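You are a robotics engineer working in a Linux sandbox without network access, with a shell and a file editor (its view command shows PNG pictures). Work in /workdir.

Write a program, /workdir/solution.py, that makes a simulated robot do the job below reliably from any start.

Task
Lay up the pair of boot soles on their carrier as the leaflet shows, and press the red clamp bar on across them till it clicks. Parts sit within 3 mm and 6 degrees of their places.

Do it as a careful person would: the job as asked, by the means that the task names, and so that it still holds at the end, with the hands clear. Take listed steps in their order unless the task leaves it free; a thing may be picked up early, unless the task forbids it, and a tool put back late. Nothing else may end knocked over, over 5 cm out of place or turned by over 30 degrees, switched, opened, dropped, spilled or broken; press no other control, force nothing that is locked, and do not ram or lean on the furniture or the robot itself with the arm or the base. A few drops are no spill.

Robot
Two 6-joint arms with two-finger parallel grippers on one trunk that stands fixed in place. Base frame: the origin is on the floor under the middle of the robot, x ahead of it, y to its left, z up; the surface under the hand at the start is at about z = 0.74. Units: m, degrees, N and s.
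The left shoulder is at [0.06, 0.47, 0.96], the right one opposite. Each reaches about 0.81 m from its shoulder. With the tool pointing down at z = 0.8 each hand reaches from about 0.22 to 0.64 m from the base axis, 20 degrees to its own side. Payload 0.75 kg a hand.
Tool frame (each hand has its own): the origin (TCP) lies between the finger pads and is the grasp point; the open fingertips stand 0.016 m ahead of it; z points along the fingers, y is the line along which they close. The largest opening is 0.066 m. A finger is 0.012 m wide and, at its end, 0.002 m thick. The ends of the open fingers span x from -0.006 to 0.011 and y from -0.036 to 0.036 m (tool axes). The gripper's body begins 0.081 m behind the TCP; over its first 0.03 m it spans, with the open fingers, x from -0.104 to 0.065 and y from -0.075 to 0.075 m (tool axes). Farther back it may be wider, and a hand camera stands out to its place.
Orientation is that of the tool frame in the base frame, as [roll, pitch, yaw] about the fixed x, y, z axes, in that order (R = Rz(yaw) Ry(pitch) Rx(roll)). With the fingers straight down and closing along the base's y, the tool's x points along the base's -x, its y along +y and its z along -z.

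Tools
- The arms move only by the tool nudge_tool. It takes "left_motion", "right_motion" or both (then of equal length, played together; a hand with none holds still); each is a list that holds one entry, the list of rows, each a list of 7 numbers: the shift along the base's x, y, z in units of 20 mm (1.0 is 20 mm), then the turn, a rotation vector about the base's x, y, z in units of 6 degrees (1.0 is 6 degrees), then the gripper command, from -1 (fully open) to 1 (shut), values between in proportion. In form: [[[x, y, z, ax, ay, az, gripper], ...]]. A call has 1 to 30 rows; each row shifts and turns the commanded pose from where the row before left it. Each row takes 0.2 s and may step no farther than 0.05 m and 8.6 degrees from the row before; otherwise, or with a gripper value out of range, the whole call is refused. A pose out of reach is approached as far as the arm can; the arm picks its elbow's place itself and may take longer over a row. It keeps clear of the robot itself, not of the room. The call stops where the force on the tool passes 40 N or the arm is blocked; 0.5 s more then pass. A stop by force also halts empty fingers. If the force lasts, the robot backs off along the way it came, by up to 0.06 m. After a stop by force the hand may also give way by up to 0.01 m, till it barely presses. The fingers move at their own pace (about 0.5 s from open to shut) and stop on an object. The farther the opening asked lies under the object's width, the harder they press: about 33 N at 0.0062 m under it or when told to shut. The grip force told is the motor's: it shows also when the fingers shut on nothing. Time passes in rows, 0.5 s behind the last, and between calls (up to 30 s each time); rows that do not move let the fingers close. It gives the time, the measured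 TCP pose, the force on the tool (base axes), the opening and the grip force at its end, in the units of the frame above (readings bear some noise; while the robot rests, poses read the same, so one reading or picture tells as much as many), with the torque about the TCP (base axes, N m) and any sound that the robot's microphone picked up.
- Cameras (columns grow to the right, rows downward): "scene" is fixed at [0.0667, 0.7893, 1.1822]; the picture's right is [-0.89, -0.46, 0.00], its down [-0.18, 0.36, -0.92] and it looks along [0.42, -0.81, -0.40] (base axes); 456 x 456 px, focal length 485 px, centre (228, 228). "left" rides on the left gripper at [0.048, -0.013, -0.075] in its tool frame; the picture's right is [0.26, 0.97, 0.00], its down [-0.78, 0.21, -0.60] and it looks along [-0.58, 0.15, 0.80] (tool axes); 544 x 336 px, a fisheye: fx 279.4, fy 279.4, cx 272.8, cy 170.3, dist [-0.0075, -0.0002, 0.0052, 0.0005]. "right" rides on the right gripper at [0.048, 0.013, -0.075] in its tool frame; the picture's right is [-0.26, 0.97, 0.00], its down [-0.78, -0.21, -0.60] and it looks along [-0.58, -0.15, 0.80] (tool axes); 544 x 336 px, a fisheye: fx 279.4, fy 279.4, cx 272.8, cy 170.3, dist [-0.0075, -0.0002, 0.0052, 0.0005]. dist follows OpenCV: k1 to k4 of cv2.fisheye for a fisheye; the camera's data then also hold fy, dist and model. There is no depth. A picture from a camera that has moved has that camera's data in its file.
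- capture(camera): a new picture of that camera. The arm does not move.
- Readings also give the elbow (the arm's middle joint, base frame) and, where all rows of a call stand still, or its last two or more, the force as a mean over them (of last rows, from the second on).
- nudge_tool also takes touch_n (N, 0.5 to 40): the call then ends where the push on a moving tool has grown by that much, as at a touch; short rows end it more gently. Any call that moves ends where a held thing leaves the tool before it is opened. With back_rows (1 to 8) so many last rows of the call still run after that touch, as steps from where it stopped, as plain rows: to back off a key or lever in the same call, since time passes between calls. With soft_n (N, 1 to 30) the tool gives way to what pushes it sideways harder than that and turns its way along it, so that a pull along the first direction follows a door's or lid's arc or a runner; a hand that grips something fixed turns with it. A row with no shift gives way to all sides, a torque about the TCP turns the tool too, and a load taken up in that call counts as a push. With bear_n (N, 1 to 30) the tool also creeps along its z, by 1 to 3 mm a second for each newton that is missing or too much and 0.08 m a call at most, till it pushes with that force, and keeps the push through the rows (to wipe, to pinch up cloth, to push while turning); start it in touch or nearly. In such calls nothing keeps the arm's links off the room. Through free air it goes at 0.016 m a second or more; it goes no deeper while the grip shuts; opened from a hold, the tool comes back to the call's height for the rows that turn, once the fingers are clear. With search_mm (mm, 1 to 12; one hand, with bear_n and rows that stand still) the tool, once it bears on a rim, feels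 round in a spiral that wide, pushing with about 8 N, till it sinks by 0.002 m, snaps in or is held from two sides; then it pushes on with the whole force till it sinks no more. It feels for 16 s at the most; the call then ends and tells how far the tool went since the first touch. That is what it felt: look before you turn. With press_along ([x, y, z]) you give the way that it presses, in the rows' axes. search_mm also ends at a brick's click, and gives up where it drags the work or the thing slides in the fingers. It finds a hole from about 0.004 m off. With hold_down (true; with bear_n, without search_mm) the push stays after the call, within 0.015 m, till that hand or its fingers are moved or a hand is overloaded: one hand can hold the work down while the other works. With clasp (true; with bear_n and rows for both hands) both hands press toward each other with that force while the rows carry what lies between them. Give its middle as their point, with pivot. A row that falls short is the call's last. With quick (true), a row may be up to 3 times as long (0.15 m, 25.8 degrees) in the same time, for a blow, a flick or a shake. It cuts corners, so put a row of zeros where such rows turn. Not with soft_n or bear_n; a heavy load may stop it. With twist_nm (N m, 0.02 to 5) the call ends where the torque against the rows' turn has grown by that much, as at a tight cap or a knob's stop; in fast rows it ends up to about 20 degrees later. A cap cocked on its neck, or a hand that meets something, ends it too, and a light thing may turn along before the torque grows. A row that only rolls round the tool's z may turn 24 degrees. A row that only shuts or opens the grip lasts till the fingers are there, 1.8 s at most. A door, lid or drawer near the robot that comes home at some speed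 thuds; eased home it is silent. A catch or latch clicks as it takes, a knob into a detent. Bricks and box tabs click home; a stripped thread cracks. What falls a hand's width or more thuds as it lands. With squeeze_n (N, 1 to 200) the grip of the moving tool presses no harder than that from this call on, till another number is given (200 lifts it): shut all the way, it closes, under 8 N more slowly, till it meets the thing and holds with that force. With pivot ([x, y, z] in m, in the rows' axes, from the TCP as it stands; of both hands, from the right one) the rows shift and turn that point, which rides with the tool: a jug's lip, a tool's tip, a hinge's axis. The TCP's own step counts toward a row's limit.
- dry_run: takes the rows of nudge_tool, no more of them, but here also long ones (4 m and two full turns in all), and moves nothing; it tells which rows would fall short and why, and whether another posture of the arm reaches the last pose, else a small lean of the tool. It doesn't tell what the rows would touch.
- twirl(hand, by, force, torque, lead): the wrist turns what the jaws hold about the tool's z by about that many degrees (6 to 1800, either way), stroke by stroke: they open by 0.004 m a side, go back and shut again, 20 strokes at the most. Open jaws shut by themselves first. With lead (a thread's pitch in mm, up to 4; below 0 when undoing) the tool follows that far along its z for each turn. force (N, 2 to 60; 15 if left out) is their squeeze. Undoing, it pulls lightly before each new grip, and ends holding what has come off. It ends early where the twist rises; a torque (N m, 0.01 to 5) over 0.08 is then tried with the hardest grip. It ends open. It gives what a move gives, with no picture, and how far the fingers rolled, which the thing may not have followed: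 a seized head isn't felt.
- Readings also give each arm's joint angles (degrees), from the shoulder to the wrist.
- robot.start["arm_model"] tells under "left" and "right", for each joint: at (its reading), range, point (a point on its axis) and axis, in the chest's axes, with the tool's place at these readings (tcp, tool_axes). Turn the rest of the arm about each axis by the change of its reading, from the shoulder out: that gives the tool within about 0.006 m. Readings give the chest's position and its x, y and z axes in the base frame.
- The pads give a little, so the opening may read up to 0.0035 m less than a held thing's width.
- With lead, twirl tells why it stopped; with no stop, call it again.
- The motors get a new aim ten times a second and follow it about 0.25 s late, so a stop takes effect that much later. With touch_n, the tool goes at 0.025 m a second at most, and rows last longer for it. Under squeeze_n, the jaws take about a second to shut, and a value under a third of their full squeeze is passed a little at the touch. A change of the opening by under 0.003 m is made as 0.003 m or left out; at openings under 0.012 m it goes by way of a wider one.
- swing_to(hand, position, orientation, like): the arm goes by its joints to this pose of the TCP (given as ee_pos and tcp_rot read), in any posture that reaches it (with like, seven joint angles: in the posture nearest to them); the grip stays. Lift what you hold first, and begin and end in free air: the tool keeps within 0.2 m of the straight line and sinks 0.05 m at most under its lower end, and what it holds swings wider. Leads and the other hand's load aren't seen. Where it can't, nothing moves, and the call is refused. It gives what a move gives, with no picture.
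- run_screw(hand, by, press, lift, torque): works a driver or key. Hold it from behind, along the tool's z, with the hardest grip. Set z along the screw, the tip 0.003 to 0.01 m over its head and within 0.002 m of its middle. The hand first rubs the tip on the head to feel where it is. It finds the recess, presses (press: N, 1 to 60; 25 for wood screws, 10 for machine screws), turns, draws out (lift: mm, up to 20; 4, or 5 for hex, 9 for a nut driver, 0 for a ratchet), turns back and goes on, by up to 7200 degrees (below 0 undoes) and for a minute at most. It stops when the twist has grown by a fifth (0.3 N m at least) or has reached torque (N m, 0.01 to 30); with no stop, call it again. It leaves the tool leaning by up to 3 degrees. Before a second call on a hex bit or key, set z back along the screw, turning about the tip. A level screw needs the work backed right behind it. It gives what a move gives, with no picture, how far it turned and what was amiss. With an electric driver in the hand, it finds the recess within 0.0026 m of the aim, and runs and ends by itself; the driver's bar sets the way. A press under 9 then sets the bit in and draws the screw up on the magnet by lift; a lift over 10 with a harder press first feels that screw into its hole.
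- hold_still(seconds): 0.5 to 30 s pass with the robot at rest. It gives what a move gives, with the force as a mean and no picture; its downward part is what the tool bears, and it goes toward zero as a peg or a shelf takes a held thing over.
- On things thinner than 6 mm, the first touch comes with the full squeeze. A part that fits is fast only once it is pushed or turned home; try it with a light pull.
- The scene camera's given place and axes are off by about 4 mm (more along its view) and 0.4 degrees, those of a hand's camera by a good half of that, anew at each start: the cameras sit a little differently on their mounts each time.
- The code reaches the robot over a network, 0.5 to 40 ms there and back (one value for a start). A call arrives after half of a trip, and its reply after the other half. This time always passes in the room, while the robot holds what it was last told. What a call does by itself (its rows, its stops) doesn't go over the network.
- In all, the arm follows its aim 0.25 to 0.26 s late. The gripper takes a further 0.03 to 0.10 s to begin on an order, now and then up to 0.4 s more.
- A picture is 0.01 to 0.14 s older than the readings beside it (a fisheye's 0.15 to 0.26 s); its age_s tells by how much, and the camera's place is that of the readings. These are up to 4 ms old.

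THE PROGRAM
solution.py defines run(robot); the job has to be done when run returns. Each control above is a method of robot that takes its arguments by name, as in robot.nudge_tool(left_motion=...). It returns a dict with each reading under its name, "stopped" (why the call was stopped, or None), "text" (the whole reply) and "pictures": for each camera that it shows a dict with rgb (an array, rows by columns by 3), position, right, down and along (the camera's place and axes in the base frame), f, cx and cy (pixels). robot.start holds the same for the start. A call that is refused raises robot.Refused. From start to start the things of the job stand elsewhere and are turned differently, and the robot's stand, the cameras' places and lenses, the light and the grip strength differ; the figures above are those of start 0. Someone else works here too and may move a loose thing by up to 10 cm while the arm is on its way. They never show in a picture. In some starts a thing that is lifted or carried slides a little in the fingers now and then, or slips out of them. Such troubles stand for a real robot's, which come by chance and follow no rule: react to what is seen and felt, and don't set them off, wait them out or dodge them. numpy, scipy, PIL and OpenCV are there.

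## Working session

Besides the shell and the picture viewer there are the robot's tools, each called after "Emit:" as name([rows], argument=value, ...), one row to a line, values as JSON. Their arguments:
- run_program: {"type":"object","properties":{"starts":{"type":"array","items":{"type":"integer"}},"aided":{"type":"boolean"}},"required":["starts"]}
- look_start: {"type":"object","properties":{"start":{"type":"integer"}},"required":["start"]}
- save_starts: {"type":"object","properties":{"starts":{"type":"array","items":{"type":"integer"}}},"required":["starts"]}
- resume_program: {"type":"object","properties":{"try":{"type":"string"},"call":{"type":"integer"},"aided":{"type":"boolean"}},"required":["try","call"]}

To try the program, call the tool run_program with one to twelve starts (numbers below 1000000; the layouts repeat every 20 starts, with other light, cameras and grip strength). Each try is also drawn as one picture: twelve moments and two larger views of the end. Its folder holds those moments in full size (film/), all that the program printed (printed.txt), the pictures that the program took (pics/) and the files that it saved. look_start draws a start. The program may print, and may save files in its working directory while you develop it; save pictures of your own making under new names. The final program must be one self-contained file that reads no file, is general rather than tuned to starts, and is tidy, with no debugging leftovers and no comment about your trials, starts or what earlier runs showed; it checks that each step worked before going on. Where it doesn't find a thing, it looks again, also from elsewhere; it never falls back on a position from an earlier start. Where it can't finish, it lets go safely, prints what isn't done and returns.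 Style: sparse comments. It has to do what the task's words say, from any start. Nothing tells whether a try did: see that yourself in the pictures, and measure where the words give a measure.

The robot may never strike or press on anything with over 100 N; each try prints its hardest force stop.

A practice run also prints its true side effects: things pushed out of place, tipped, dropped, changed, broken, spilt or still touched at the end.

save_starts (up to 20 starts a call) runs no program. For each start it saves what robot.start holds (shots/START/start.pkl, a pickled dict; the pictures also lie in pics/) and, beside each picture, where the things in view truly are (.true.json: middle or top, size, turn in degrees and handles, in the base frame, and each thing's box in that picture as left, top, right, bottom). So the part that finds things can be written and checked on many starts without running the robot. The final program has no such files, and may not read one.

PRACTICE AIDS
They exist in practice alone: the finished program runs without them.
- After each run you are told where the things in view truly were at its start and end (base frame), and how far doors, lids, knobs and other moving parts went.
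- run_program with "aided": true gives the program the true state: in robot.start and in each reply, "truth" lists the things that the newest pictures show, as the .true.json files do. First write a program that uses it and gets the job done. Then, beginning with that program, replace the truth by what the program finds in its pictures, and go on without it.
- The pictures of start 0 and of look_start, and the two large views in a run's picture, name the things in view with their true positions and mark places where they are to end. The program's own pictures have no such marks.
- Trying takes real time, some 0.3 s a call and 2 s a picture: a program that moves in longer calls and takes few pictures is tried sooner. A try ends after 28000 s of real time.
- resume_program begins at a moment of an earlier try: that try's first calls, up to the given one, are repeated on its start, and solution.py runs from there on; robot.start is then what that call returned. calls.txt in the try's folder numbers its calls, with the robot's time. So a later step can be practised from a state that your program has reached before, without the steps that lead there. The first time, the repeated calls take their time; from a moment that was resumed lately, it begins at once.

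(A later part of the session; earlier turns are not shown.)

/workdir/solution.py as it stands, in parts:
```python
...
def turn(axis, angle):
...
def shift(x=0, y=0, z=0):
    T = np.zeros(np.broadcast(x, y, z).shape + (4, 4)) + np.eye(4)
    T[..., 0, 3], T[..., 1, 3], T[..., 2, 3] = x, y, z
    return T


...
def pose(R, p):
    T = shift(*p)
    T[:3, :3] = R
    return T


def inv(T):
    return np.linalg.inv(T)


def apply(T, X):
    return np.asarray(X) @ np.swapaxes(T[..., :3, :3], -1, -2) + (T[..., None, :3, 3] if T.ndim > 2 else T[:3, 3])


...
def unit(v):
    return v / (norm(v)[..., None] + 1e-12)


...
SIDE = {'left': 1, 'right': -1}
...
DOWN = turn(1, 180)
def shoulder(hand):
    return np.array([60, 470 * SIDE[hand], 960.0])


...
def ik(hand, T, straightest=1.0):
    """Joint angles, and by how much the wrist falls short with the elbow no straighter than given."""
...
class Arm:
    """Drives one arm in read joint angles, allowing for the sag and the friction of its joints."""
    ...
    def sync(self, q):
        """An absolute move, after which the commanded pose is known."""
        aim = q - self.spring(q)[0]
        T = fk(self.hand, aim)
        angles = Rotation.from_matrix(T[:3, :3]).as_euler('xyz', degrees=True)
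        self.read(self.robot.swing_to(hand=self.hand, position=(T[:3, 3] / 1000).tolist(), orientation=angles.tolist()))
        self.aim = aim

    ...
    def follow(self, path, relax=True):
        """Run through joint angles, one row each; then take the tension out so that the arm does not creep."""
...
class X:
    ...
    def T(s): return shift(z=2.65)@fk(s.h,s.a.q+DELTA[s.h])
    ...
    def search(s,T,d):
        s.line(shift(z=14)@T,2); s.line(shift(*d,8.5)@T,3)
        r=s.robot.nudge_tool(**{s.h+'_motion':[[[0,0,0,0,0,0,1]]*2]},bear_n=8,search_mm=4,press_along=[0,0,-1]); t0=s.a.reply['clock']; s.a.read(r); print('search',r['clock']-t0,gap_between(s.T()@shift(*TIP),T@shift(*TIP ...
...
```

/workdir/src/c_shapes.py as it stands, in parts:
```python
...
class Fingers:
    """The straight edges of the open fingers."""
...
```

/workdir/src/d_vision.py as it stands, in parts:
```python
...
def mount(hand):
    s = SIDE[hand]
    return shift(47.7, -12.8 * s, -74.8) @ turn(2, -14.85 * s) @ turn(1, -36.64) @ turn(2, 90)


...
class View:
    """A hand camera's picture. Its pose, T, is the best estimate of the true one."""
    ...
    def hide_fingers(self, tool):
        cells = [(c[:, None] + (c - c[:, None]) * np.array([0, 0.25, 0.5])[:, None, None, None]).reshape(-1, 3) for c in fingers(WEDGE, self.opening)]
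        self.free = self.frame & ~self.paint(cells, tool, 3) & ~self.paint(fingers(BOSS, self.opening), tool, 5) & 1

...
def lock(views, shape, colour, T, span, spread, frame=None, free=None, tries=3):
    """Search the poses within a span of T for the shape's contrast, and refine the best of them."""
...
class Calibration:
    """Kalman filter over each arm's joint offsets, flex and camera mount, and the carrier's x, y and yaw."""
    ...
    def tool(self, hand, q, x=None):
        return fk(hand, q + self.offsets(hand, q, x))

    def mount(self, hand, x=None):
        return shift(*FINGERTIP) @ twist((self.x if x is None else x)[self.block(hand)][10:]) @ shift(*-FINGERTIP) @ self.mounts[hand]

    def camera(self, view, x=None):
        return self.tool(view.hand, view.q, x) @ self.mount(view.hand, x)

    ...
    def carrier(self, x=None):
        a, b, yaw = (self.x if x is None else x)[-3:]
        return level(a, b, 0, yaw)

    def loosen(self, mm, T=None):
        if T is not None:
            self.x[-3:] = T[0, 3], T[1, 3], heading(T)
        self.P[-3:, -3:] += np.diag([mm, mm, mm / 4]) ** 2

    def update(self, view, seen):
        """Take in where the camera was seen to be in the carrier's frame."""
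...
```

```bash
cd /workdir; cat > dev/e8.py <<'E'

TRACE=[]
import pickle
def gaze(hand,target,distance,spin):
    target=np.array(target,float); d=target-shoulder(hand); az=np.degrees(np.arctan2(d[1],d[0])); eye=mount(hand)[:3,3]
    for lean in (0,10,20,30,40):
        R=(turn(2,az)@turn(1,-lean)@turn(2,spin)@DOWN)[:3,:3]
        q,short=ik(hand,pose(R,target-R@(eye+distance*unit(FINGERTIP-eye))),25)
        if short<15: break
    return q
def run(robot):
    np.set_printoptions(precision=2,suppress=True,linewidth=200)
    cal=Calibration(); arms={h:Arm(robot,h) for h in SIDE}; log=[]; first=True
    park={h:ik(h,shift(360,420*s,1000)@DOWN)[0] for h,s in SIDE.items()}
    for h in SIDE: arms[h].sync(park[h])
    for h,s in SIDE.items():
        a=arms[h]; C=shift(500,0,0) if first else cal.carrier()
        for k,(x,y,d,spin) in enumerate([(0,30,330,140),(-40,60,230,0),(30,50,220,-80),(40,60,200,110),(80,260,320,100),(0,330,330,0),(-70,260,320,-100)]):
            q=gaze(h,apply(C,[x,y*s,770]),d,spin*s); a.follow(np.linspace(a.q,q,int(abs(q-a.q).max()/7.5)+5)[1:])
            r=robot.capture(camera=h); a.reply.pop('truth',None); log.append(('cap',h,r['pictures'][h],a.reply,r.get('truth'),'survey'))
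            v=View(r['pictures'][h],a)
            if k==0:
                v.T=mount(h); f=lock([v],Fingers(v.opening),'dark',np.eye(4),[4,4,4,0,0,0],[3,3,3,.01,.01,.01],free=[v.frame]); cal.mounts[h]=inv(f.T)@mount(h); o=[f.share,*f.T[:3,3]]
            v.T=cal.camera(v); v.hide_fingers(cal.tool(h,v.q))
            if k==0:
                c=search([v],CARRIER,'light',0,(300,750,-250,250),np.arange(-12,13,3),2)
                f=lock([v],CARRIER,'light',c[0][1],[4,4,0,6,6,0],[20,20,20,5,5,5],tries=6)
                if first: cal.loosen(40,f.T); first=False
            else: f=lock([v],CARRIER,'light',cal.carrier(),[10,10,0,0,0,2],[10,10,5,3,3,3])
            if f.share>.6: cal.update(v,inv(f.T)@v.T); C=cal.carrier()
            o.append(f.share)
        print(np.array(o)); a.follow(np.linspace(a.q,park[h],20)[1:])
    print(cal.x[-3:]); pickle.dump(log,open('log.pkl','wb'))
E
cat src/[a-e]_*.py dev/e8.py > solution.py
```

```text
(no output)
```

Emit:
run_program(starts=[21,22,25,32,37,39], aided=true)

```text
start 21: the program ran to its end; ended at 88 s after 34 calls; force stops 0; side effects: none; picture: runs/012_start21/film.png
truly, at the start (base frame, m): sole carrier middle [0.538, -0.05, 0.769], turned -90.0 degrees; heel counter middle [0.396, 0.161, 0.775], turned 35.0 degrees; toe guard middle [0.69, 0.163, 0.765], turned 176.0 degrees; heel cushion middle [0.498, 0.131, 0.754], turned -25.0 degrees; nylon shank middle [0.56, 0.228, 0.754], turned -94.0 degrees; forefoot pad middle [0.583, 0.15, 0.754], turned -90.0 degrees; left insole middle [0.537, -0.429, 0.763], turned -90.0 degrees; heel counter middle [0.43, -0.272, 0.775], turned 78.0 degrees; toe guard middle [0.714, -0.285, 0.764], turned -98.0 degrees; heel cushion middle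 [0.532, -0.279, 0.754], turned 85.0 degrees; nylon shank middle [0.528, -0.328, 0.754], turned -90.0 degrees; forefoot pad middle [0.619, -0.246, 0.754], turned -176.0 degrees; right insole middle [0.537, 0.329, 0.763], turned -90.0 degrees; clamp bar middle [0.573, -0.514, 0.756], turned -178.0 degrees; sole parts board middle [0.538, 0.24, 0.75], turned -90.0 degrees; sole parts board middle [0.538, -0.36, 0.75], turned -90.0 degrees
truly, at the end (base frame, m): sole carrier middle [0.538, -0.05, 0.769], turned -90.0 degrees; heel counter middle [0.396, 0.161, 0.775], turned 35.0 degrees; toe guard middle [0.69, 0.163, 0.765], turned 176.0 degrees; heel cushion middle [0.498, 0.131, 0.754], turned -25.0 degrees; nylon shank middle [0.56, 0.228, 0.754], turned -94.0 degrees; forefoot pad middle [0.583, 0.15, 0.754], turned -90.0 degrees; left insole middle [0.537, -0.429, 0.763], turned -90.0 degrees; heel counter middle [0.43, -0.272, 0.775], turned 78.0 degrees; toe guard middle [0.714, -0.285, 0.764], turned -98.0 degrees; heel cushion middle [0.532, -0.279, 0.754], turned 85.0 degrees; nylon shank middle [0.528, -0.328, 0.754], turned -90.0 degrees; forefoot pad middle [0.619, -0.246, 0.754], turned -176.0 degrees; right insole middle [0.537, 0.329, 0.763], turned -90.0 degrees; clamp bar middle [0.573, -0.514, 0.756], turned -178.0 degrees; sole parts board middle [0.538, -0.36, 0.75], turned -90.0 degrees; sole parts board middle [0.538, 0.24, 0.75], turned -90.0 degrees
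[ 0.8   3.4  -1.73 -3.5   0.97  0.96  0.97  0.97  0.88  0.94  0.91]
[ 0.92 -0.04 -1.26 -0.66  0.95  0.94  0.93  0.94  0.93  0.93  0.91]
[535.18 -51.48   0.28]

start 22: the program ran to its end; ended at 87 s after 34 calls; force stops 0; side effects: none; picture: runs/012_start22/film.png
truly, at the start (base frame, m): sole carrier middle [0.488, 0.0, 0.769], turned -90.0 degrees; heel counter middle [0.306, 0.216, 0.772], turned 90.0 degrees; toe guard middle [0.613, 0.208, 0.766], turned -90.0 degrees; heel cushion middle [0.433, 0.175, 0.754], turned -123.0 degrees; nylon shank middle [0.505, 0.285, 0.754], turned 119.0 degrees; forefoot pad middle [0.532, 0.211, 0.754], turned 170.0 degrees; left insole middle [0.488, -0.379, 0.763], turned -90.0 degrees; heel counter middle [0.32, -0.196, 0.775], turned 99.0 degrees; toe guard middle [0.66, -0.2, 0.764], turned 177.0 degrees; heel cushion middle [0.458, -0.195, 0.754], turned -90.0 degrees; nylon shank middle [0.454, -0.289, 0.754], turned -173.0 degrees; forefoot pad middle [0.541, -0.244, 0.754], turned 165.0 degrees; right insole middle [0.487, 0.379, 0.763], turned -90.0 degrees; clamp bar middle [0.488, -0.452, 0.756], turned -180.0 degrees; sole parts board middle [0.488, 0.29, 0.75], turned -90.0 degrees; sole parts board middle [0.488, -0.31, 0.75], turned -90.0 degrees
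truly, at the end (base frame, m): sole carrier middle [0.488, 0.0, 0.769], turned -90.0 degrees; heel counter middle [0.306, 0.216, 0.772], turned 90.0 degrees; toe guard middle [0.613, 0.208, 0.766], turned -90.0 degrees; heel cushion middle [0.433, 0.175, 0.754], turned -123.0 degrees; nylon shank middle [0.505, 0.285, 0.754], turned 119.0 degrees; forefoot pad middle [0.532, 0.211, 0.754], turned 170.0 degrees; left insole middle [0.488, -0.379, 0.763], turned -90.0 degrees; heel counter middle [0.32, -0.196, 0.775], turned 99.0 degrees; toe guard middle [0.66, -0.2, 0.764], turned 177.0 degrees; heel cushion middle [0.458, -0.195, 0.754], turned -90.0 degrees; nylon shank middle [0.454, -0.289, 0.754], turned -173.0 degrees; forefoot pad middle [0.541, -0.244, 0.754], turned 165.0 degrees; right insole middle [0.487, 0.379, 0.763], turned -90.0 degrees; clamp bar middle [0.488, -0.452, 0.756], turned -180.0 degrees; sole parts board middle [0.488, -0.31, 0.75], turned -90.0 degrees; sole parts board middle [0.488, 0.29, 0.75], turned -90.0 degrees
[ 0.81 -0.37 -0.16  3.22  0.96  0.94  0.93  0.96  0.77  0.91  0.9 ]
[ 0.88 -2.54  0.42  1.86  0.97  0.95  0.94  0.96  0.95  0.93  0.9 ]
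[486.17   7.7    0.48]

start 25: the program ran to its end; ended at 88 s after 34 calls; force stops 0; side effects: none; picture: runs/012_start25/film.png
truly, at the start (base frame, m): sole carrier middle [0.488, 0.05, 0.769], turned -90.0 degrees; heel counter middle [0.357, 0.295, 0.775], turned 6.0 degrees; toe guard middle [0.613, 0.258, 0.766], turned -90.0 degrees; heel cushion middle [0.458, 0.245, 0.754], turned -90.0 degrees; nylon shank middle [0.478, 0.328, 0.754], turned -90.0 degrees; forefoot pad middle [0.533, 0.25, 0.754], turned -90.0 degrees; left insole middle [0.487, -0.329, 0.763], turned -90.0 degrees; heel counter middle [0.324, -0.173, 0.774], turned 18.0 degrees; toe guard middle [0.661, -0.16, 0.764], turned -100.0 degrees; heel cushion middle [0.428, -0.14, 0.754], turned 110.0 degrees; nylon shank middle [0.436, -0.239, 0.754], turned -122.0 degrees; forefoot pad middle [0.533, -0.15, 0.754], turned -90.0 degrees; right insole middle [0.487, 0.429, 0.763], turned -90.0 degrees; clamp bar middle [0.488, -0.402, 0.756], turned -180.0 degrees; sole parts board middle [0.488, -0.26, 0.75], turned -90.0 degrees; sole parts board middle [0.488, 0.34, 0.75], turned -90.0 degrees
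truly, at the end (base frame, m): sole carrier middle [0.488, 0.05, 0.769], turned -90.0 degrees; heel counter middle [0.357, 0.295, 0.775], turned 6.0 degrees; toe guard middle [0.613, 0.258, 0.766], turned -90.0 degrees; heel cushion middle [0.458, 0.245, 0.754], turned -90.0 degrees; nylon shank middle [0.478, 0.328, 0.754], turned -90.0 degrees; forefoot pad middle [0.533, 0.25, 0.754], turned -90.0 degrees; left insole middle [0.487, -0.329, 0.763], turned -90.0 degrees; heel counter middle [0.324, -0.173, 0.774], turned 18.0 degrees; toe guard middle [0.661, -0.16, 0.764], turned -100.0 degrees; heel cushion middle [0.428, -0.14, 0.754], turned 110.0 degrees; nylon shank middle [0.436, -0.239, 0.754], turned -122.0 degrees; forefoot pad middle [0.533, -0.15, 0.754], turned -90.0 degrees; right insole middle [0.487, 0.429, 0.763], turned -90.0 degrees; clamp bar middle [0.488, -0.402, 0.756], turned -180.0 degrees; sole parts board middle [0.488, 0.34, 0.75], turned -90.0 degrees; sole parts board middle [0.488, -0.26, 0.75], turned -90.0 degrees
[ 0.82 -1.69  2.37  0.79  0.97  0.96  0.96  0.97  0.92  0.96  0.93]
[ 0.82 -0.34 -0.1  -1.95  0.95  0.91  0.91  0.94  0.88  0.87  0.88]
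[480.91  55.73   0.6 ]

start 32: the program ran to its end; ended at 87 s after 34 calls; force stops 0; side effects: none; picture: runs/012_start32/film.png
truly, at the start (base frame, m): sole carrier middle [0.488, 0.0, 0.769], turned -90.0 degrees; heel counter middle [0.316, 0.229, 0.774], turned -57.0 degrees; toe guard middle [0.613, 0.208, 0.766], turned -90.0 degrees; heel cushion middle [0.458, 0.195, 0.754], turned -90.0 degrees; nylon shank middle [0.524, 0.299, 0.754], turned 66.0 degrees; forefoot pad middle [0.533, 0.2, 0.754], turned -90.0 degrees; left insole middle [0.487, -0.379, 0.763], turned -90.0 degrees; heel counter middle [0.368, -0.205, 0.775], turned -90.0 degrees; toe guard middle [0.671, -0.216, 0.764], turned 134.0 degrees; heel cushion middle [0.458, -0.195, 0.754], turned -90.0 degrees; nylon shank middle [0.392, -0.303, 0.754], turned 135.0 degrees; forefoot pad middle [0.564, -0.228, 0.754], turned -4.0 degrees; right insole middle [0.487, 0.379, 0.763], turned -90.0 degrees; clamp bar middle [0.488, -0.452, 0.756], turned -180.0 degrees; sole parts board middle [0.488, -0.31, 0.75], turned -90.0 degrees; sole parts board middle [0.488, 0.29, 0.75], turned -90.0 degrees
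truly, at the end (base frame, m): sole carrier middle [0.488, 0.0, 0.769], turned -90.0 degrees; heel counter middle [0.316, 0.229, 0.774], turned -57.0 degrees; toe guard middle [0.613, 0.208, 0.766], turned -90.0 degrees; heel cushion middle [0.458, 0.195, 0.754], turned -90.0 degrees; nylon shank middle [0.524, 0.299, 0.754], turned 66.0 degrees; forefoot pad middle [0.533, 0.2, 0.754], turned -90.0 degrees; left insole middle [0.487, -0.379, 0.763], turned -90.0 degrees; heel counter middle [0.368, -0.205, 0.775], turned -90.0 degrees; toe guard middle [0.671, -0.216, 0.764], turned 134.0 degrees; heel cushion middle [0.458, -0.195, 0.754], turned -90.0 degrees; nylon shank middle [0.392, -0.303, 0.754], turned 135.0 degrees; forefoot pad middle [0.564, -0.228, 0.754], turned -4.0 degrees; right insole middle [0.487, 0.379, 0.763], turned -90.0 degrees; clamp bar middle [0.488, -0.452, 0.756], turned -180.0 degrees; sole parts board middle [0.488, -0.31, 0.75], turned -90.0 degrees; sole parts board middle [0.488, 0.29, 0.75], turned -90.0 degrees
[ 0.79  1.8   1.49 -2.56  0.96  0.95  0.94  0.96  0.91  0.94  0.91]
[ 0.82  2.26 -0.95 -0.32  0.97  0.97  0.96  0.97  0.95  0.96  0.94]
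[488.56   6.46   1.13]

start 37: the program ran to its end; ended at 87 s after 34 calls; force stops 0; side effects: none; picture: runs/012_start37/film.png
truly, at the start (base frame, m): sole carrier middle [0.588, -0.05, 0.769], turned -90.0 degrees; heel counter middle [0.472, 0.206, 0.775], turned 63.0 degrees; toe guard middle [0.713, 0.158, 0.766], turned -90.0 degrees; heel cushion middle [0.558, 0.145, 0.754], turned -90.0 degrees; nylon shank middle [0.609, 0.241, 0.754], turned -166.0 degrees; forefoot pad middle [0.633, 0.15, 0.754], turned -90.0 degrees; left insole middle [0.604, -0.44, 0.763], turned -90.0 degrees; heel counter middle [0.483, -0.25, 0.775], turned -3.0 degrees; toe guard middle [0.747, -0.297, 0.766], turned -103.0 degrees; heel cushion middle [0.576, -0.256, 0.754], turned -90.0 degrees; nylon shank middle [0.535, -0.345, 0.754], turned -110.0 degrees; forefoot pad middle [0.651, -0.261, 0.754], turned -90.0 degrees; right insole middle [0.587, 0.329, 0.763], turned -90.0 degrees; clamp bar middle [0.604, -0.513, 0.756], turned 180.0 degrees; sole parts board middle [0.605, -0.371, 0.75], turned -90.0 degrees; sole parts board middle [0.588, 0.24, 0.75], turned -90.0 degrees
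truly, at the end (base frame, m): sole carrier middle [0.588, -0.05, 0.769], turned -90.0 degrees; heel counter middle [0.472, 0.206, 0.775], turned 63.0 degrees; toe guard middle [0.713, 0.158, 0.766], turned -90.0 degrees; heel cushion middle [0.558, 0.145, 0.754], turned -90.0 degrees; nylon shank middle [0.609, 0.241, 0.754], turned -166.0 degrees; forefoot pad middle [0.633, 0.15, 0.754], turned -90.0 degrees; left insole middle [0.604, -0.44, 0.763], turned -90.0 degrees; heel counter middle [0.483, -0.25, 0.775], turned -3.0 degrees; toe guard middle [0.747, -0.297, 0.766], turned -103.0 degrees; heel cushion middle [0.576, -0.256, 0.754], turned -90.0 degrees; nylon shank middle [0.535, -0.345, 0.754], turned -110.0 degrees; forefoot pad middle [0.651, -0.261, 0.754], turned -90.0 degrees; right insole middle [0.587, 0.329, 0.763], turned -90.0 degrees; clamp bar middle [0.604, -0.513, 0.756], turned 180.0 degrees; sole parts board middle [0.605, -0.371, 0.75], turned -90.0 degrees; sole parts board middle [0.588, 0.24, 0.75], turned -90.0 degrees
[ 0.88 -5.32  0.8   3.61  0.97  0.95  0.96  0.97  0.87  0.94  0.93]
[ 0.84  2.11 -1.56  0.88  0.96  0.96  0.96  0.97  0.96  0.96  0.94]
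[589.82 -47.95   0.12]

start 39: the program ran to its end; ended at 88 s after 34 calls; force stops 0; side effects: none; picture: runs/012_start39/film.png
truly, at the start (base frame, m): sole carrier middle [0.488, -0.05, 0.769], turned -90.0 degrees; heel counter middle [0.349, 0.226, 0.775], turned 96.0 degrees; toe guard middle [0.613, 0.158, 0.766], turned -90.0 degrees; heel cushion middle [0.389, 0.129, 0.754], turned 142.0 degrees; nylon shank middle [0.525, 0.214, 0.754], turned 75.0 degrees; forefoot pad middle [0.533, 0.15, 0.754], turned -90.0 degrees; left insole middle [0.487, -0.429, 0.763], turned -90.0 degrees; heel counter middle [0.325, -0.285, 0.775], turned 108.0 degrees; toe guard middle [0.661, -0.292, 0.763], turned -5.0 degrees; heel cushion middle [0.454, -0.269, 0.754], turned -169.0 degrees; nylon shank middle [0.44, -0.348, 0.754], turned -106.0 degrees; forefoot pad middle [0.533, -0.25, 0.754], turned -90.0 degrees; right insole middle [0.487, 0.329, 0.763], turned -90.0 degrees; clamp bar middle [0.421, -0.528, 0.754], turned 170.0 degrees; sole parts board middle [0.488, 0.24, 0.75], turned -90.0 degrees
truly, at the end (base frame, m): sole carrier middle [0.488, -0.05, 0.769], turned -90.0 degrees; heel counter middle [0.349, 0.226, 0.775], turned 96.0 degrees; toe guard middle [0.613, 0.158, 0.766], turned -90.0 degrees; heel cushion middle [0.389, 0.129, 0.754], turned 142.0 degrees; nylon shank middle [0.525, 0.214, 0.754], turned 75.0 degrees; forefoot pad middle [0.533, 0.15, 0.754], turned -90.0 degrees; left insole middle [0.487, -0.429, 0.763], turned -90.0 degrees; heel counter middle [0.325, -0.285, 0.775], turned 108.0 degrees; toe guard middle [0.661, -0.292, 0.763], turned -5.0 degrees; heel cushion middle [0.454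, -0.269, 0.754], turned -169.0 degrees; nylon shank middle [0.44, -0.348, 0.754], turned -106.0 degrees; forefoot pad middle [0.533, -0.25, 0.754], turned -90.0 degrees; right insole middle [0.487, 0.329, 0.763], turned -90.0 degrees; clamp bar middle [0.421, -0.528, 0.754], turned 170.0 degrees; sole parts board middle [0.488, -0.36, 0.75], turned -90.0 degrees; sole parts board middle [0.488, 0.24, 0.75], turned -90.0 degrees
[ 0.84 -0.27  1.53 -2.53  0.96  0.96  0.95  0.96  0.    0.94  0.93]
[0.88 0.05 1.12 0.57 0.97 0.96 0.96 0.97 0.94 0.97 0.94]
[484.87 -52.54  -0.25]
```

```bash
cd /workdir && ls -la . src dev runs && cat src/a_geom.py src/b_arm.py
```

```text
.:
total 76
drwxr-xr-x  9 agent agent  4096 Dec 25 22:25 .
drwxr-xr-x 22 root  root   4096 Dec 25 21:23 ..
drwxr-xr-x  2 agent agent  4096 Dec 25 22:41 dev
-rw-r--r--  1 agent agent  1119 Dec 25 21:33 kin0.py
drwxr-xr-x  2 agent agent  4096 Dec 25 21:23 pics
drwxr-xr-x 20 agent agent  4096 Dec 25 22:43 runs
drwxr-xr-x 22 agent agent  4096 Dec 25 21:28 shots
-rw-r--r--  1 agent agent 32785 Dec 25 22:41 solution.py
drwxr-xr-x  2 agent agent  4096 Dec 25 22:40 src
drwxr-xr-x  3 agent agent  4096 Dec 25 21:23 start0
drwxr-xr-x  2 agent agent  4096 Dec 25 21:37 v

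dev:
total 104
drwxr-xr-x 2 agent agent 4096 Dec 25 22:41 .
drwxr-xr-x 9 agent agent 4096 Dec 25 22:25 ..
-rw-r--r-- 1 agent agent  711 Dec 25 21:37 a1.py
-rw-r--r-- 1 agent agent 1448 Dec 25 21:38 base.py
-rw-r--r-- 1 agent agent 2127 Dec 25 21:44 cam0.py
-rw-r--r-- 1 agent agent 4755 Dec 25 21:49 car.pkl
-rw-r--r-- 1 agent agent  604 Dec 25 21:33 e1.py
-rw-r--r-- 1 agent agent 2645 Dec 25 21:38 e2.py
-rw-r--r-- 1 agent agent 1889 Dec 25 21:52 e3.py
-rw-r--r-- 1 agent agent 1988 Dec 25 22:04 e4.py
-rw-r--r-- 1 agent agent 1309 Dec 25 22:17 e5.py
-rw-r--r-- 1 agent agent  893 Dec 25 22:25 e6.py
-rw-r--r-- 1 agent agent 3716 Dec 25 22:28 e7.py
-rw-r--r-- 1 agent agent 2060 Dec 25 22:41 e8.py
-rw-r--r-- 1 agent agent 7497 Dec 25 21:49 fitcar.py
-rw-r--r-- 1 agent agent 2746 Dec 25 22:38 fitfinger.py
-rw-r--r-- 1 agent agent 2880 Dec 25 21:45 fitlib.py
-rw-r--r-- 1 agent agent 7918 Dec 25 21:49 fitpart.py
-rw-r--r-- 1 agent agent 2062 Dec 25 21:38 kin.py
-rw-r--r-- 1 agent agent 1051 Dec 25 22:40 lib.py
-rw-r--r-- 1 agent agent  706 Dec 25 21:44 mont.py
-rw-r--r-- 1 agent agent  857 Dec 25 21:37 plot.py
-rw-r--r-- 1 agent agent 1247 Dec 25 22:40 t.py

runs:
total 80
drwxr-xr-x 20 agent agent 4096 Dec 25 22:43 .
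drwxr-xr-x  9 agent agent 4096 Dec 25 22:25 ..
drwxr-xr-x  4 agent agent 4096 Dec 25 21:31 002_start0
drwxr-xr-x  4 agent agent 4096 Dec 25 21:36 003_start0
drwxr-xr-x  4 agent agent 4096 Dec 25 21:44 004_start0
drwxr-xr-x  4 agent agent 4096 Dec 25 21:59 005_start0
drwxr-xr-x  4 agent agent 4096 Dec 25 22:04 006_start0
drwxr-xr-x  4 agent agent 4096 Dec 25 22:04 006_start1
drwxr-xr-x  4 agent agent 4096 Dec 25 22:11 007_start0
drwxr-xr-x  4 agent agent 4096 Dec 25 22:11 007_start3
drwxr-xr-x  4 agent agent 4096 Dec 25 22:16 008_start0
drwxr-xr-x  4 agent agent 4096 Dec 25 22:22 009_start0
drwxr-xr-x  4 agent agent 4096 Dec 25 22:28 010_start0
drwxr-xr-x  4 agent agent 4096 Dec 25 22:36 011_start0
drwxr-xr-x  4 agent agent 4096 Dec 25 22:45 012_start21
drwxr-xr-x  4 agent agent 4096 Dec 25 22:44 012_start22
drwxr-xr-x  4 agent agent 4096 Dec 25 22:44 012_start25
drwxr-xr-x  4 agent agent 4096 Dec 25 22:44 012_start32
drwxr-xr-x  4 agent agent 4096 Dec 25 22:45 012_start37
drwxr-xr-x  4 agent agent 4096 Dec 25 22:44 012_start39

src:
total 52
drwxr-xr-x 2 agent agent  4096 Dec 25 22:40 .
drwxr-xr-x 9 agent agent  4096 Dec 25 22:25 ..
-rw-r--r-- 1 agent agent  4251 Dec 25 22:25 a_geom.py
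-rw-r--r-- 1 agent agent  4673 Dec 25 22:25 b_arm.py
-rw-r--r-- 1 agent agent  9690 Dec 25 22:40 c_shapes.py
-rw-r--r-- 1 agent agent 11834 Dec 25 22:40 d_vision.py
-rw-r--r-- 1 agent agent   277 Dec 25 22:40 e_colour.py
"""Lay up a pair of boot soles on their carrier and press the clamp bar on. Lengths in mm, angles in degrees."""
import cv2
import numpy as np
from scipy.interpolate import CubicSpline
from scipy.ndimage import gaussian_filter1d
from scipy.spatial.transform import Rotation

# ---------------------------------------------------------------- geometry


def turn(axis, angle):
    a = np.radians(angle)
    i, j = (axis + 1) % 3, (axis + 2) % 3
    T = np.zeros(np.shape(a) + (4, 4))
    T[..., axis, axis] = T[..., 3, 3] = 1
    T[..., i, i] = T[..., j, j] = np.cos(a)
    T[..., j, i] = np.sin(a)
    T[..., i, j] = -np.sin(a)
    return T


def shift(x=0, y=0, z=0):
    T = np.zeros(np.broadcast(x, y, z).shape + (4, 4)) + np.eye(4)
    T[..., 0, 3], T[..., 1, 3], T[..., 2, 3] = x, y, z
    return T


def level(x, y, z, yaw):
    return shift(x, y, z) @ turn(2, yaw)


def pose(R, p):
    T = shift(*p)
    T[:3, :3] = R
    return T


def inv(T):
    return np.linalg.inv(T)


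def apply(T, X):
    return np.asarray(X) @ np.swapaxes(T[..., :3, :3], -1, -2) + (T[..., None, :3, 3] if T.ndim > 2 else T[:3, 3])


def twist(d):
    return pose(Rotation.from_rotvec(d[3:], degrees=True).as_matrix(), d[:3])


def gap_between(A, B):
    """Shift and rotation vector that take B to A, in the common frame."""
    return np.r_[A[:3, 3] - B[:3, 3], Rotation.from_matrix(A[:3, :3] @ B[:3, :3].T).as_rotvec(degrees=True)]


def heading(T):
    return np.degrees(np.arctan2(T[..., 1, 0], T[..., 0, 0]))


def tilt(T):
    return np.degrees(np.arccos(np.clip(T[..., 2, 2], -1, 1)))


def wrap(a, period=360):
    return (a + period / 2) % period - period / 2


def norm(v):
    return np.linalg.norm(v, axis=-1)


def unit(v):
    return v / (norm(v)[..., None] + 1e-12)


# ---------------------------------------------------------------- kinematics

SIDE = {'left': 1, 'right': -1}
UPPER, KINK, FORE, HAND = 305.85, 11.227, 300.0, 199.8
DOWN = turn(1, 180)


def shoulder(hand):
    return np.array([60, 470 * SIDE[hand], 960.0])


def links(hand, q):
    """Frames at the six joints, then the tool's."""
    q = np.moveaxis(np.asarray(q, float), -1, 0)
    F = [shift(*shoulder(hand)) @ turn(2, q[0])]
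    F.append(F[-1] @ turn(1, q[1] + KINK))
    F.append(F[-1] @ shift(z=UPPER) @ turn(1, q[2] - KINK))
    F.append(F[-1] @ shift(z=FORE) @ turn(2, q[3]))
    F.append(F[-1] @ turn(1, q[4]))
    F.append(F[-1] @ turn(2, q[5]))
    return F + [F[-1] @ shift(z=HAND)]


def fk(hand, q):
    return links(hand, q)[-1]


def ik(hand, T, straightest=1.0):
    """Joint angles, and by how much the wrist falls short with the elbow no straighter than given."""
    W = T[..., :3, 3] - HAND * T[..., :3, 2] - shoulder(hand)
    waist = np.degrees(np.arctan2(W[..., 1], W[..., 0]))
    longest = np.sqrt(UPPER ** 2 + FORE ** 2 + 2 * UPPER * FORE * np.cos(np.radians(straightest)))
    bend = np.arccos((np.minimum(norm(W), longest) ** 2 - UPPER ** 2 - FORE ** 2) / (2 * UPPER * FORE))
    upper = np.degrees(np.arctan2(norm(W[..., :2]), W[..., 2]) - np.arctan2(FORE * np.sin(bend), UPPER + FORE * np.cos(bend)))
    M = turn(1, -upper - np.degrees(bend)) @ turn(2, -waist) @ T
    wrist = np.degrees([np.arctan2(M[..., 1, 2], M[..., 0, 2]), np.arccos(np.clip(M[..., 2, 2], -1, 1)), np.arctan2(M[..., 2, 1], -M[..., 2, 0])])
    return np.stack([waist, upper - KINK, np.degrees(bend) + KINK, *wrist], -1), np.maximum(norm(W) - longest, 0)


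def joint_axes(F):
    return np.array([f[:3, k] for f, k in zip(F, (2, 1, 1, 2, 1, 2))]), np.array([f[:3, 3] for f in F[:6]])


def jacobian(hand, q, point=(0, 0, 0)):
    """Shift of a point of the tool and turn of the tool for one degree of each joint."""
    F = links(hand, q)
    axes, origins = joint_axes(F)
    return np.vstack([np.radians(np.cross(axes, apply(F[-1], point) - origins)).T, axes.T])


def gravity(hand, q):
    """Torque of the arm's own weight at each joint, N m."""
    F = links(hand, q)
    axes, origins = joint_axes(F)
    torque = np.zeros(6)
    for mass, link, centre in ((0.79, 1, (0, 0, 208)), (0.85, 2, (0, 0, 186)), (0.9, 5, (-12, 0, 75))):
        torque[:link + 1] += (np.cross(apply(F[link], centre) - origins, [0, 0, -9.81e-3 * mass]) * axes).sum(1)[:link + 1]
    return torque


# ---------------------------------------------------------------- one soft arm


class Arm:
    """Drives one arm in read joint angles, allowing for the sag and the friction of its joints."""
    SAG = np.array([0, -0.1, 0.35, 0, 0.05, 0]), np.array([0, 0.165, 0, 1.2, 0.3, -2.0])
    BAND = np.array([0.12, 0.5, 0.28, 0.14, 0.17, 0.22]), np.array([0, 0.072, 0, 0, 0, 0])

    def __init__(self, robot, hand):
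        self.robot, self.hand = robot, hand
        self.grip = -1.0
        self.bias = np.zeros(6)
        self.read(robot.start)
        self.aim = self.q.copy()

    def read(self, reply):
        h = self.hand
        self.reply = reply
        self.opening = reply[h + '_finger_gap'] * 1000
        self.force = np.array(reply[h + '_force'])
        T = pose(Rotation.from_euler('xyz', reply[h + '_tcp_rot'], degrees=True).as_matrix(), np.array(reply[h + '_ee_pos']) * 1000)
        q = np.array(reply[h + '_joint angles'])[[0, 1, 3, 4, 5, 6]] * np.where([1, 0, 0, 1, 0, 1], -SIDE[h], 1)
        weight = np.r_[[1 / 0.08 ** 2] * 3, [1 / 0.04 ** 2] * 3]
        J = jacobian(h, q)
        self.q = q + np.linalg.solve(J.T * weight @ J + np.eye(6) / 0.04 ** 2, J.T * weight @ gap_between(T, fk(h, q)))

    def sync(self, q):
        """An absolute move, after which the commanded pose is known."""
        aim = q - self.spring(q)[0]
        T = fk(self.hand, aim)
        angles = Rotation.from_matrix(T[:3, :3]).as_euler('xyz', degrees=True)
        self.read(self.robot.swing_to(hand=self.hand, position=(T[:3, 3] / 1000).tolist(), orientation=angles.tolist()))
        self.aim = aim

    def spring(self, q):
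        torque = gravity(self.hand, q)
        return self.SAG[0] + self.SAG[1] * torque + self.bias, self.BAND[0] + self.BAND[1] * abs(torque)

    def send(self, aims, **options):
        rows = []
        for aim in aims:
            start, count = self.aim, 0
            while True:
                count += 1
                T = fk(self.hand, np.linspace(start, aim, count + 1))
                steps = np.array([gap_between(b, a) for a, b in zip(T, T[1:])])
                if norm(steps[:, :3]).max() < 48 and norm(steps[:, 3:]).max() < 8.4:
                    break
            rows += [[*(d / [20, 20, 20, 6, 6, 6]).tolist(), float(self.grip)] for d in steps]
            self.aim = np.array(aim)
        for k in range(0, len(rows), 30):
            self.read(self.robot.nudge_tool(**{self.hand + '_motion': [rows[k:k + 30]]}, **options))
            if self.reply['stopped']:
                return False
        return True

    def follow(self, path, relax=True):
        """Run through joint angles, one row each; then take the tension out so that the arm does not creep."""
        path = np.vstack([self.q, path])
        aims, way = [], np.zeros(6)
        for a, b in zip(path, path[1:]):
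            sag, band = self.spring(a)
            new = np.where(abs(b - a) > 0.02, np.sign(b - a), way)
            if not aims or new[1] != way[1]:
                aims.append(a - sag + 0.8 * band * new)
            way = new
            sag, band = self.spring(b)
            aims.append(b - sag + band * way)
        if relax:
            aims += [aims[-1]] * 2 + [path[-1] - sag]
        return self.send(aims)

    def rest(self):
        return self.send([self.q - self.spring(self.q)[0]])

    def trim(self, goal, point, tolerance, rounds=16):
        """Bring a point of the tool, and the tool's turn, to where they are at the goal. Small errors are crept out."""
        target = fk(self.hand, goal)
        boost, was = np.zeros(6), np.zeros(6)
        for _ in range(rounds):
            J = jacobian(self.hand, self.q, point)
            error = gap_between(target @ shift(*point), fk(self.hand, self.q) @ shift(*point))
            TRACE.append(np.r_[error, self.q])
            if (abs(error) < tolerance).all():
                break
            step = np.zeros(6)
            if (abs(error[3:]) > 0.7 * tolerance[3:]).any():
                step[3:] = np.linalg.solve(J[3:, 3:], error[3:])
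                step[3:][abs(step[3:]) < 0.4 * tolerance[3:].min()] = 0
            A = J[:3, :3] / tolerance[:3, None]
            step[:3] = np.linalg.solve(A.T @ A + np.eye(3) * 1.0, A.T @ (error[:3] / tolerance[:3]))
            step[:3][abs(step[:3]) * norm(A.T) < 0.5] = 0
            boost = np.where(np.sign(step) * was > 0, boost + 0.1, 0)
            was = np.sign(step)
            sag, band = self.spring(self.q)
            if not self.send([self.q + step - sag + was * band * (1 + boost * [1, 0.3, 1, 1, 1, 1])]):
                return False
        self.rest()
        return (abs(error) < tolerance).all()
```

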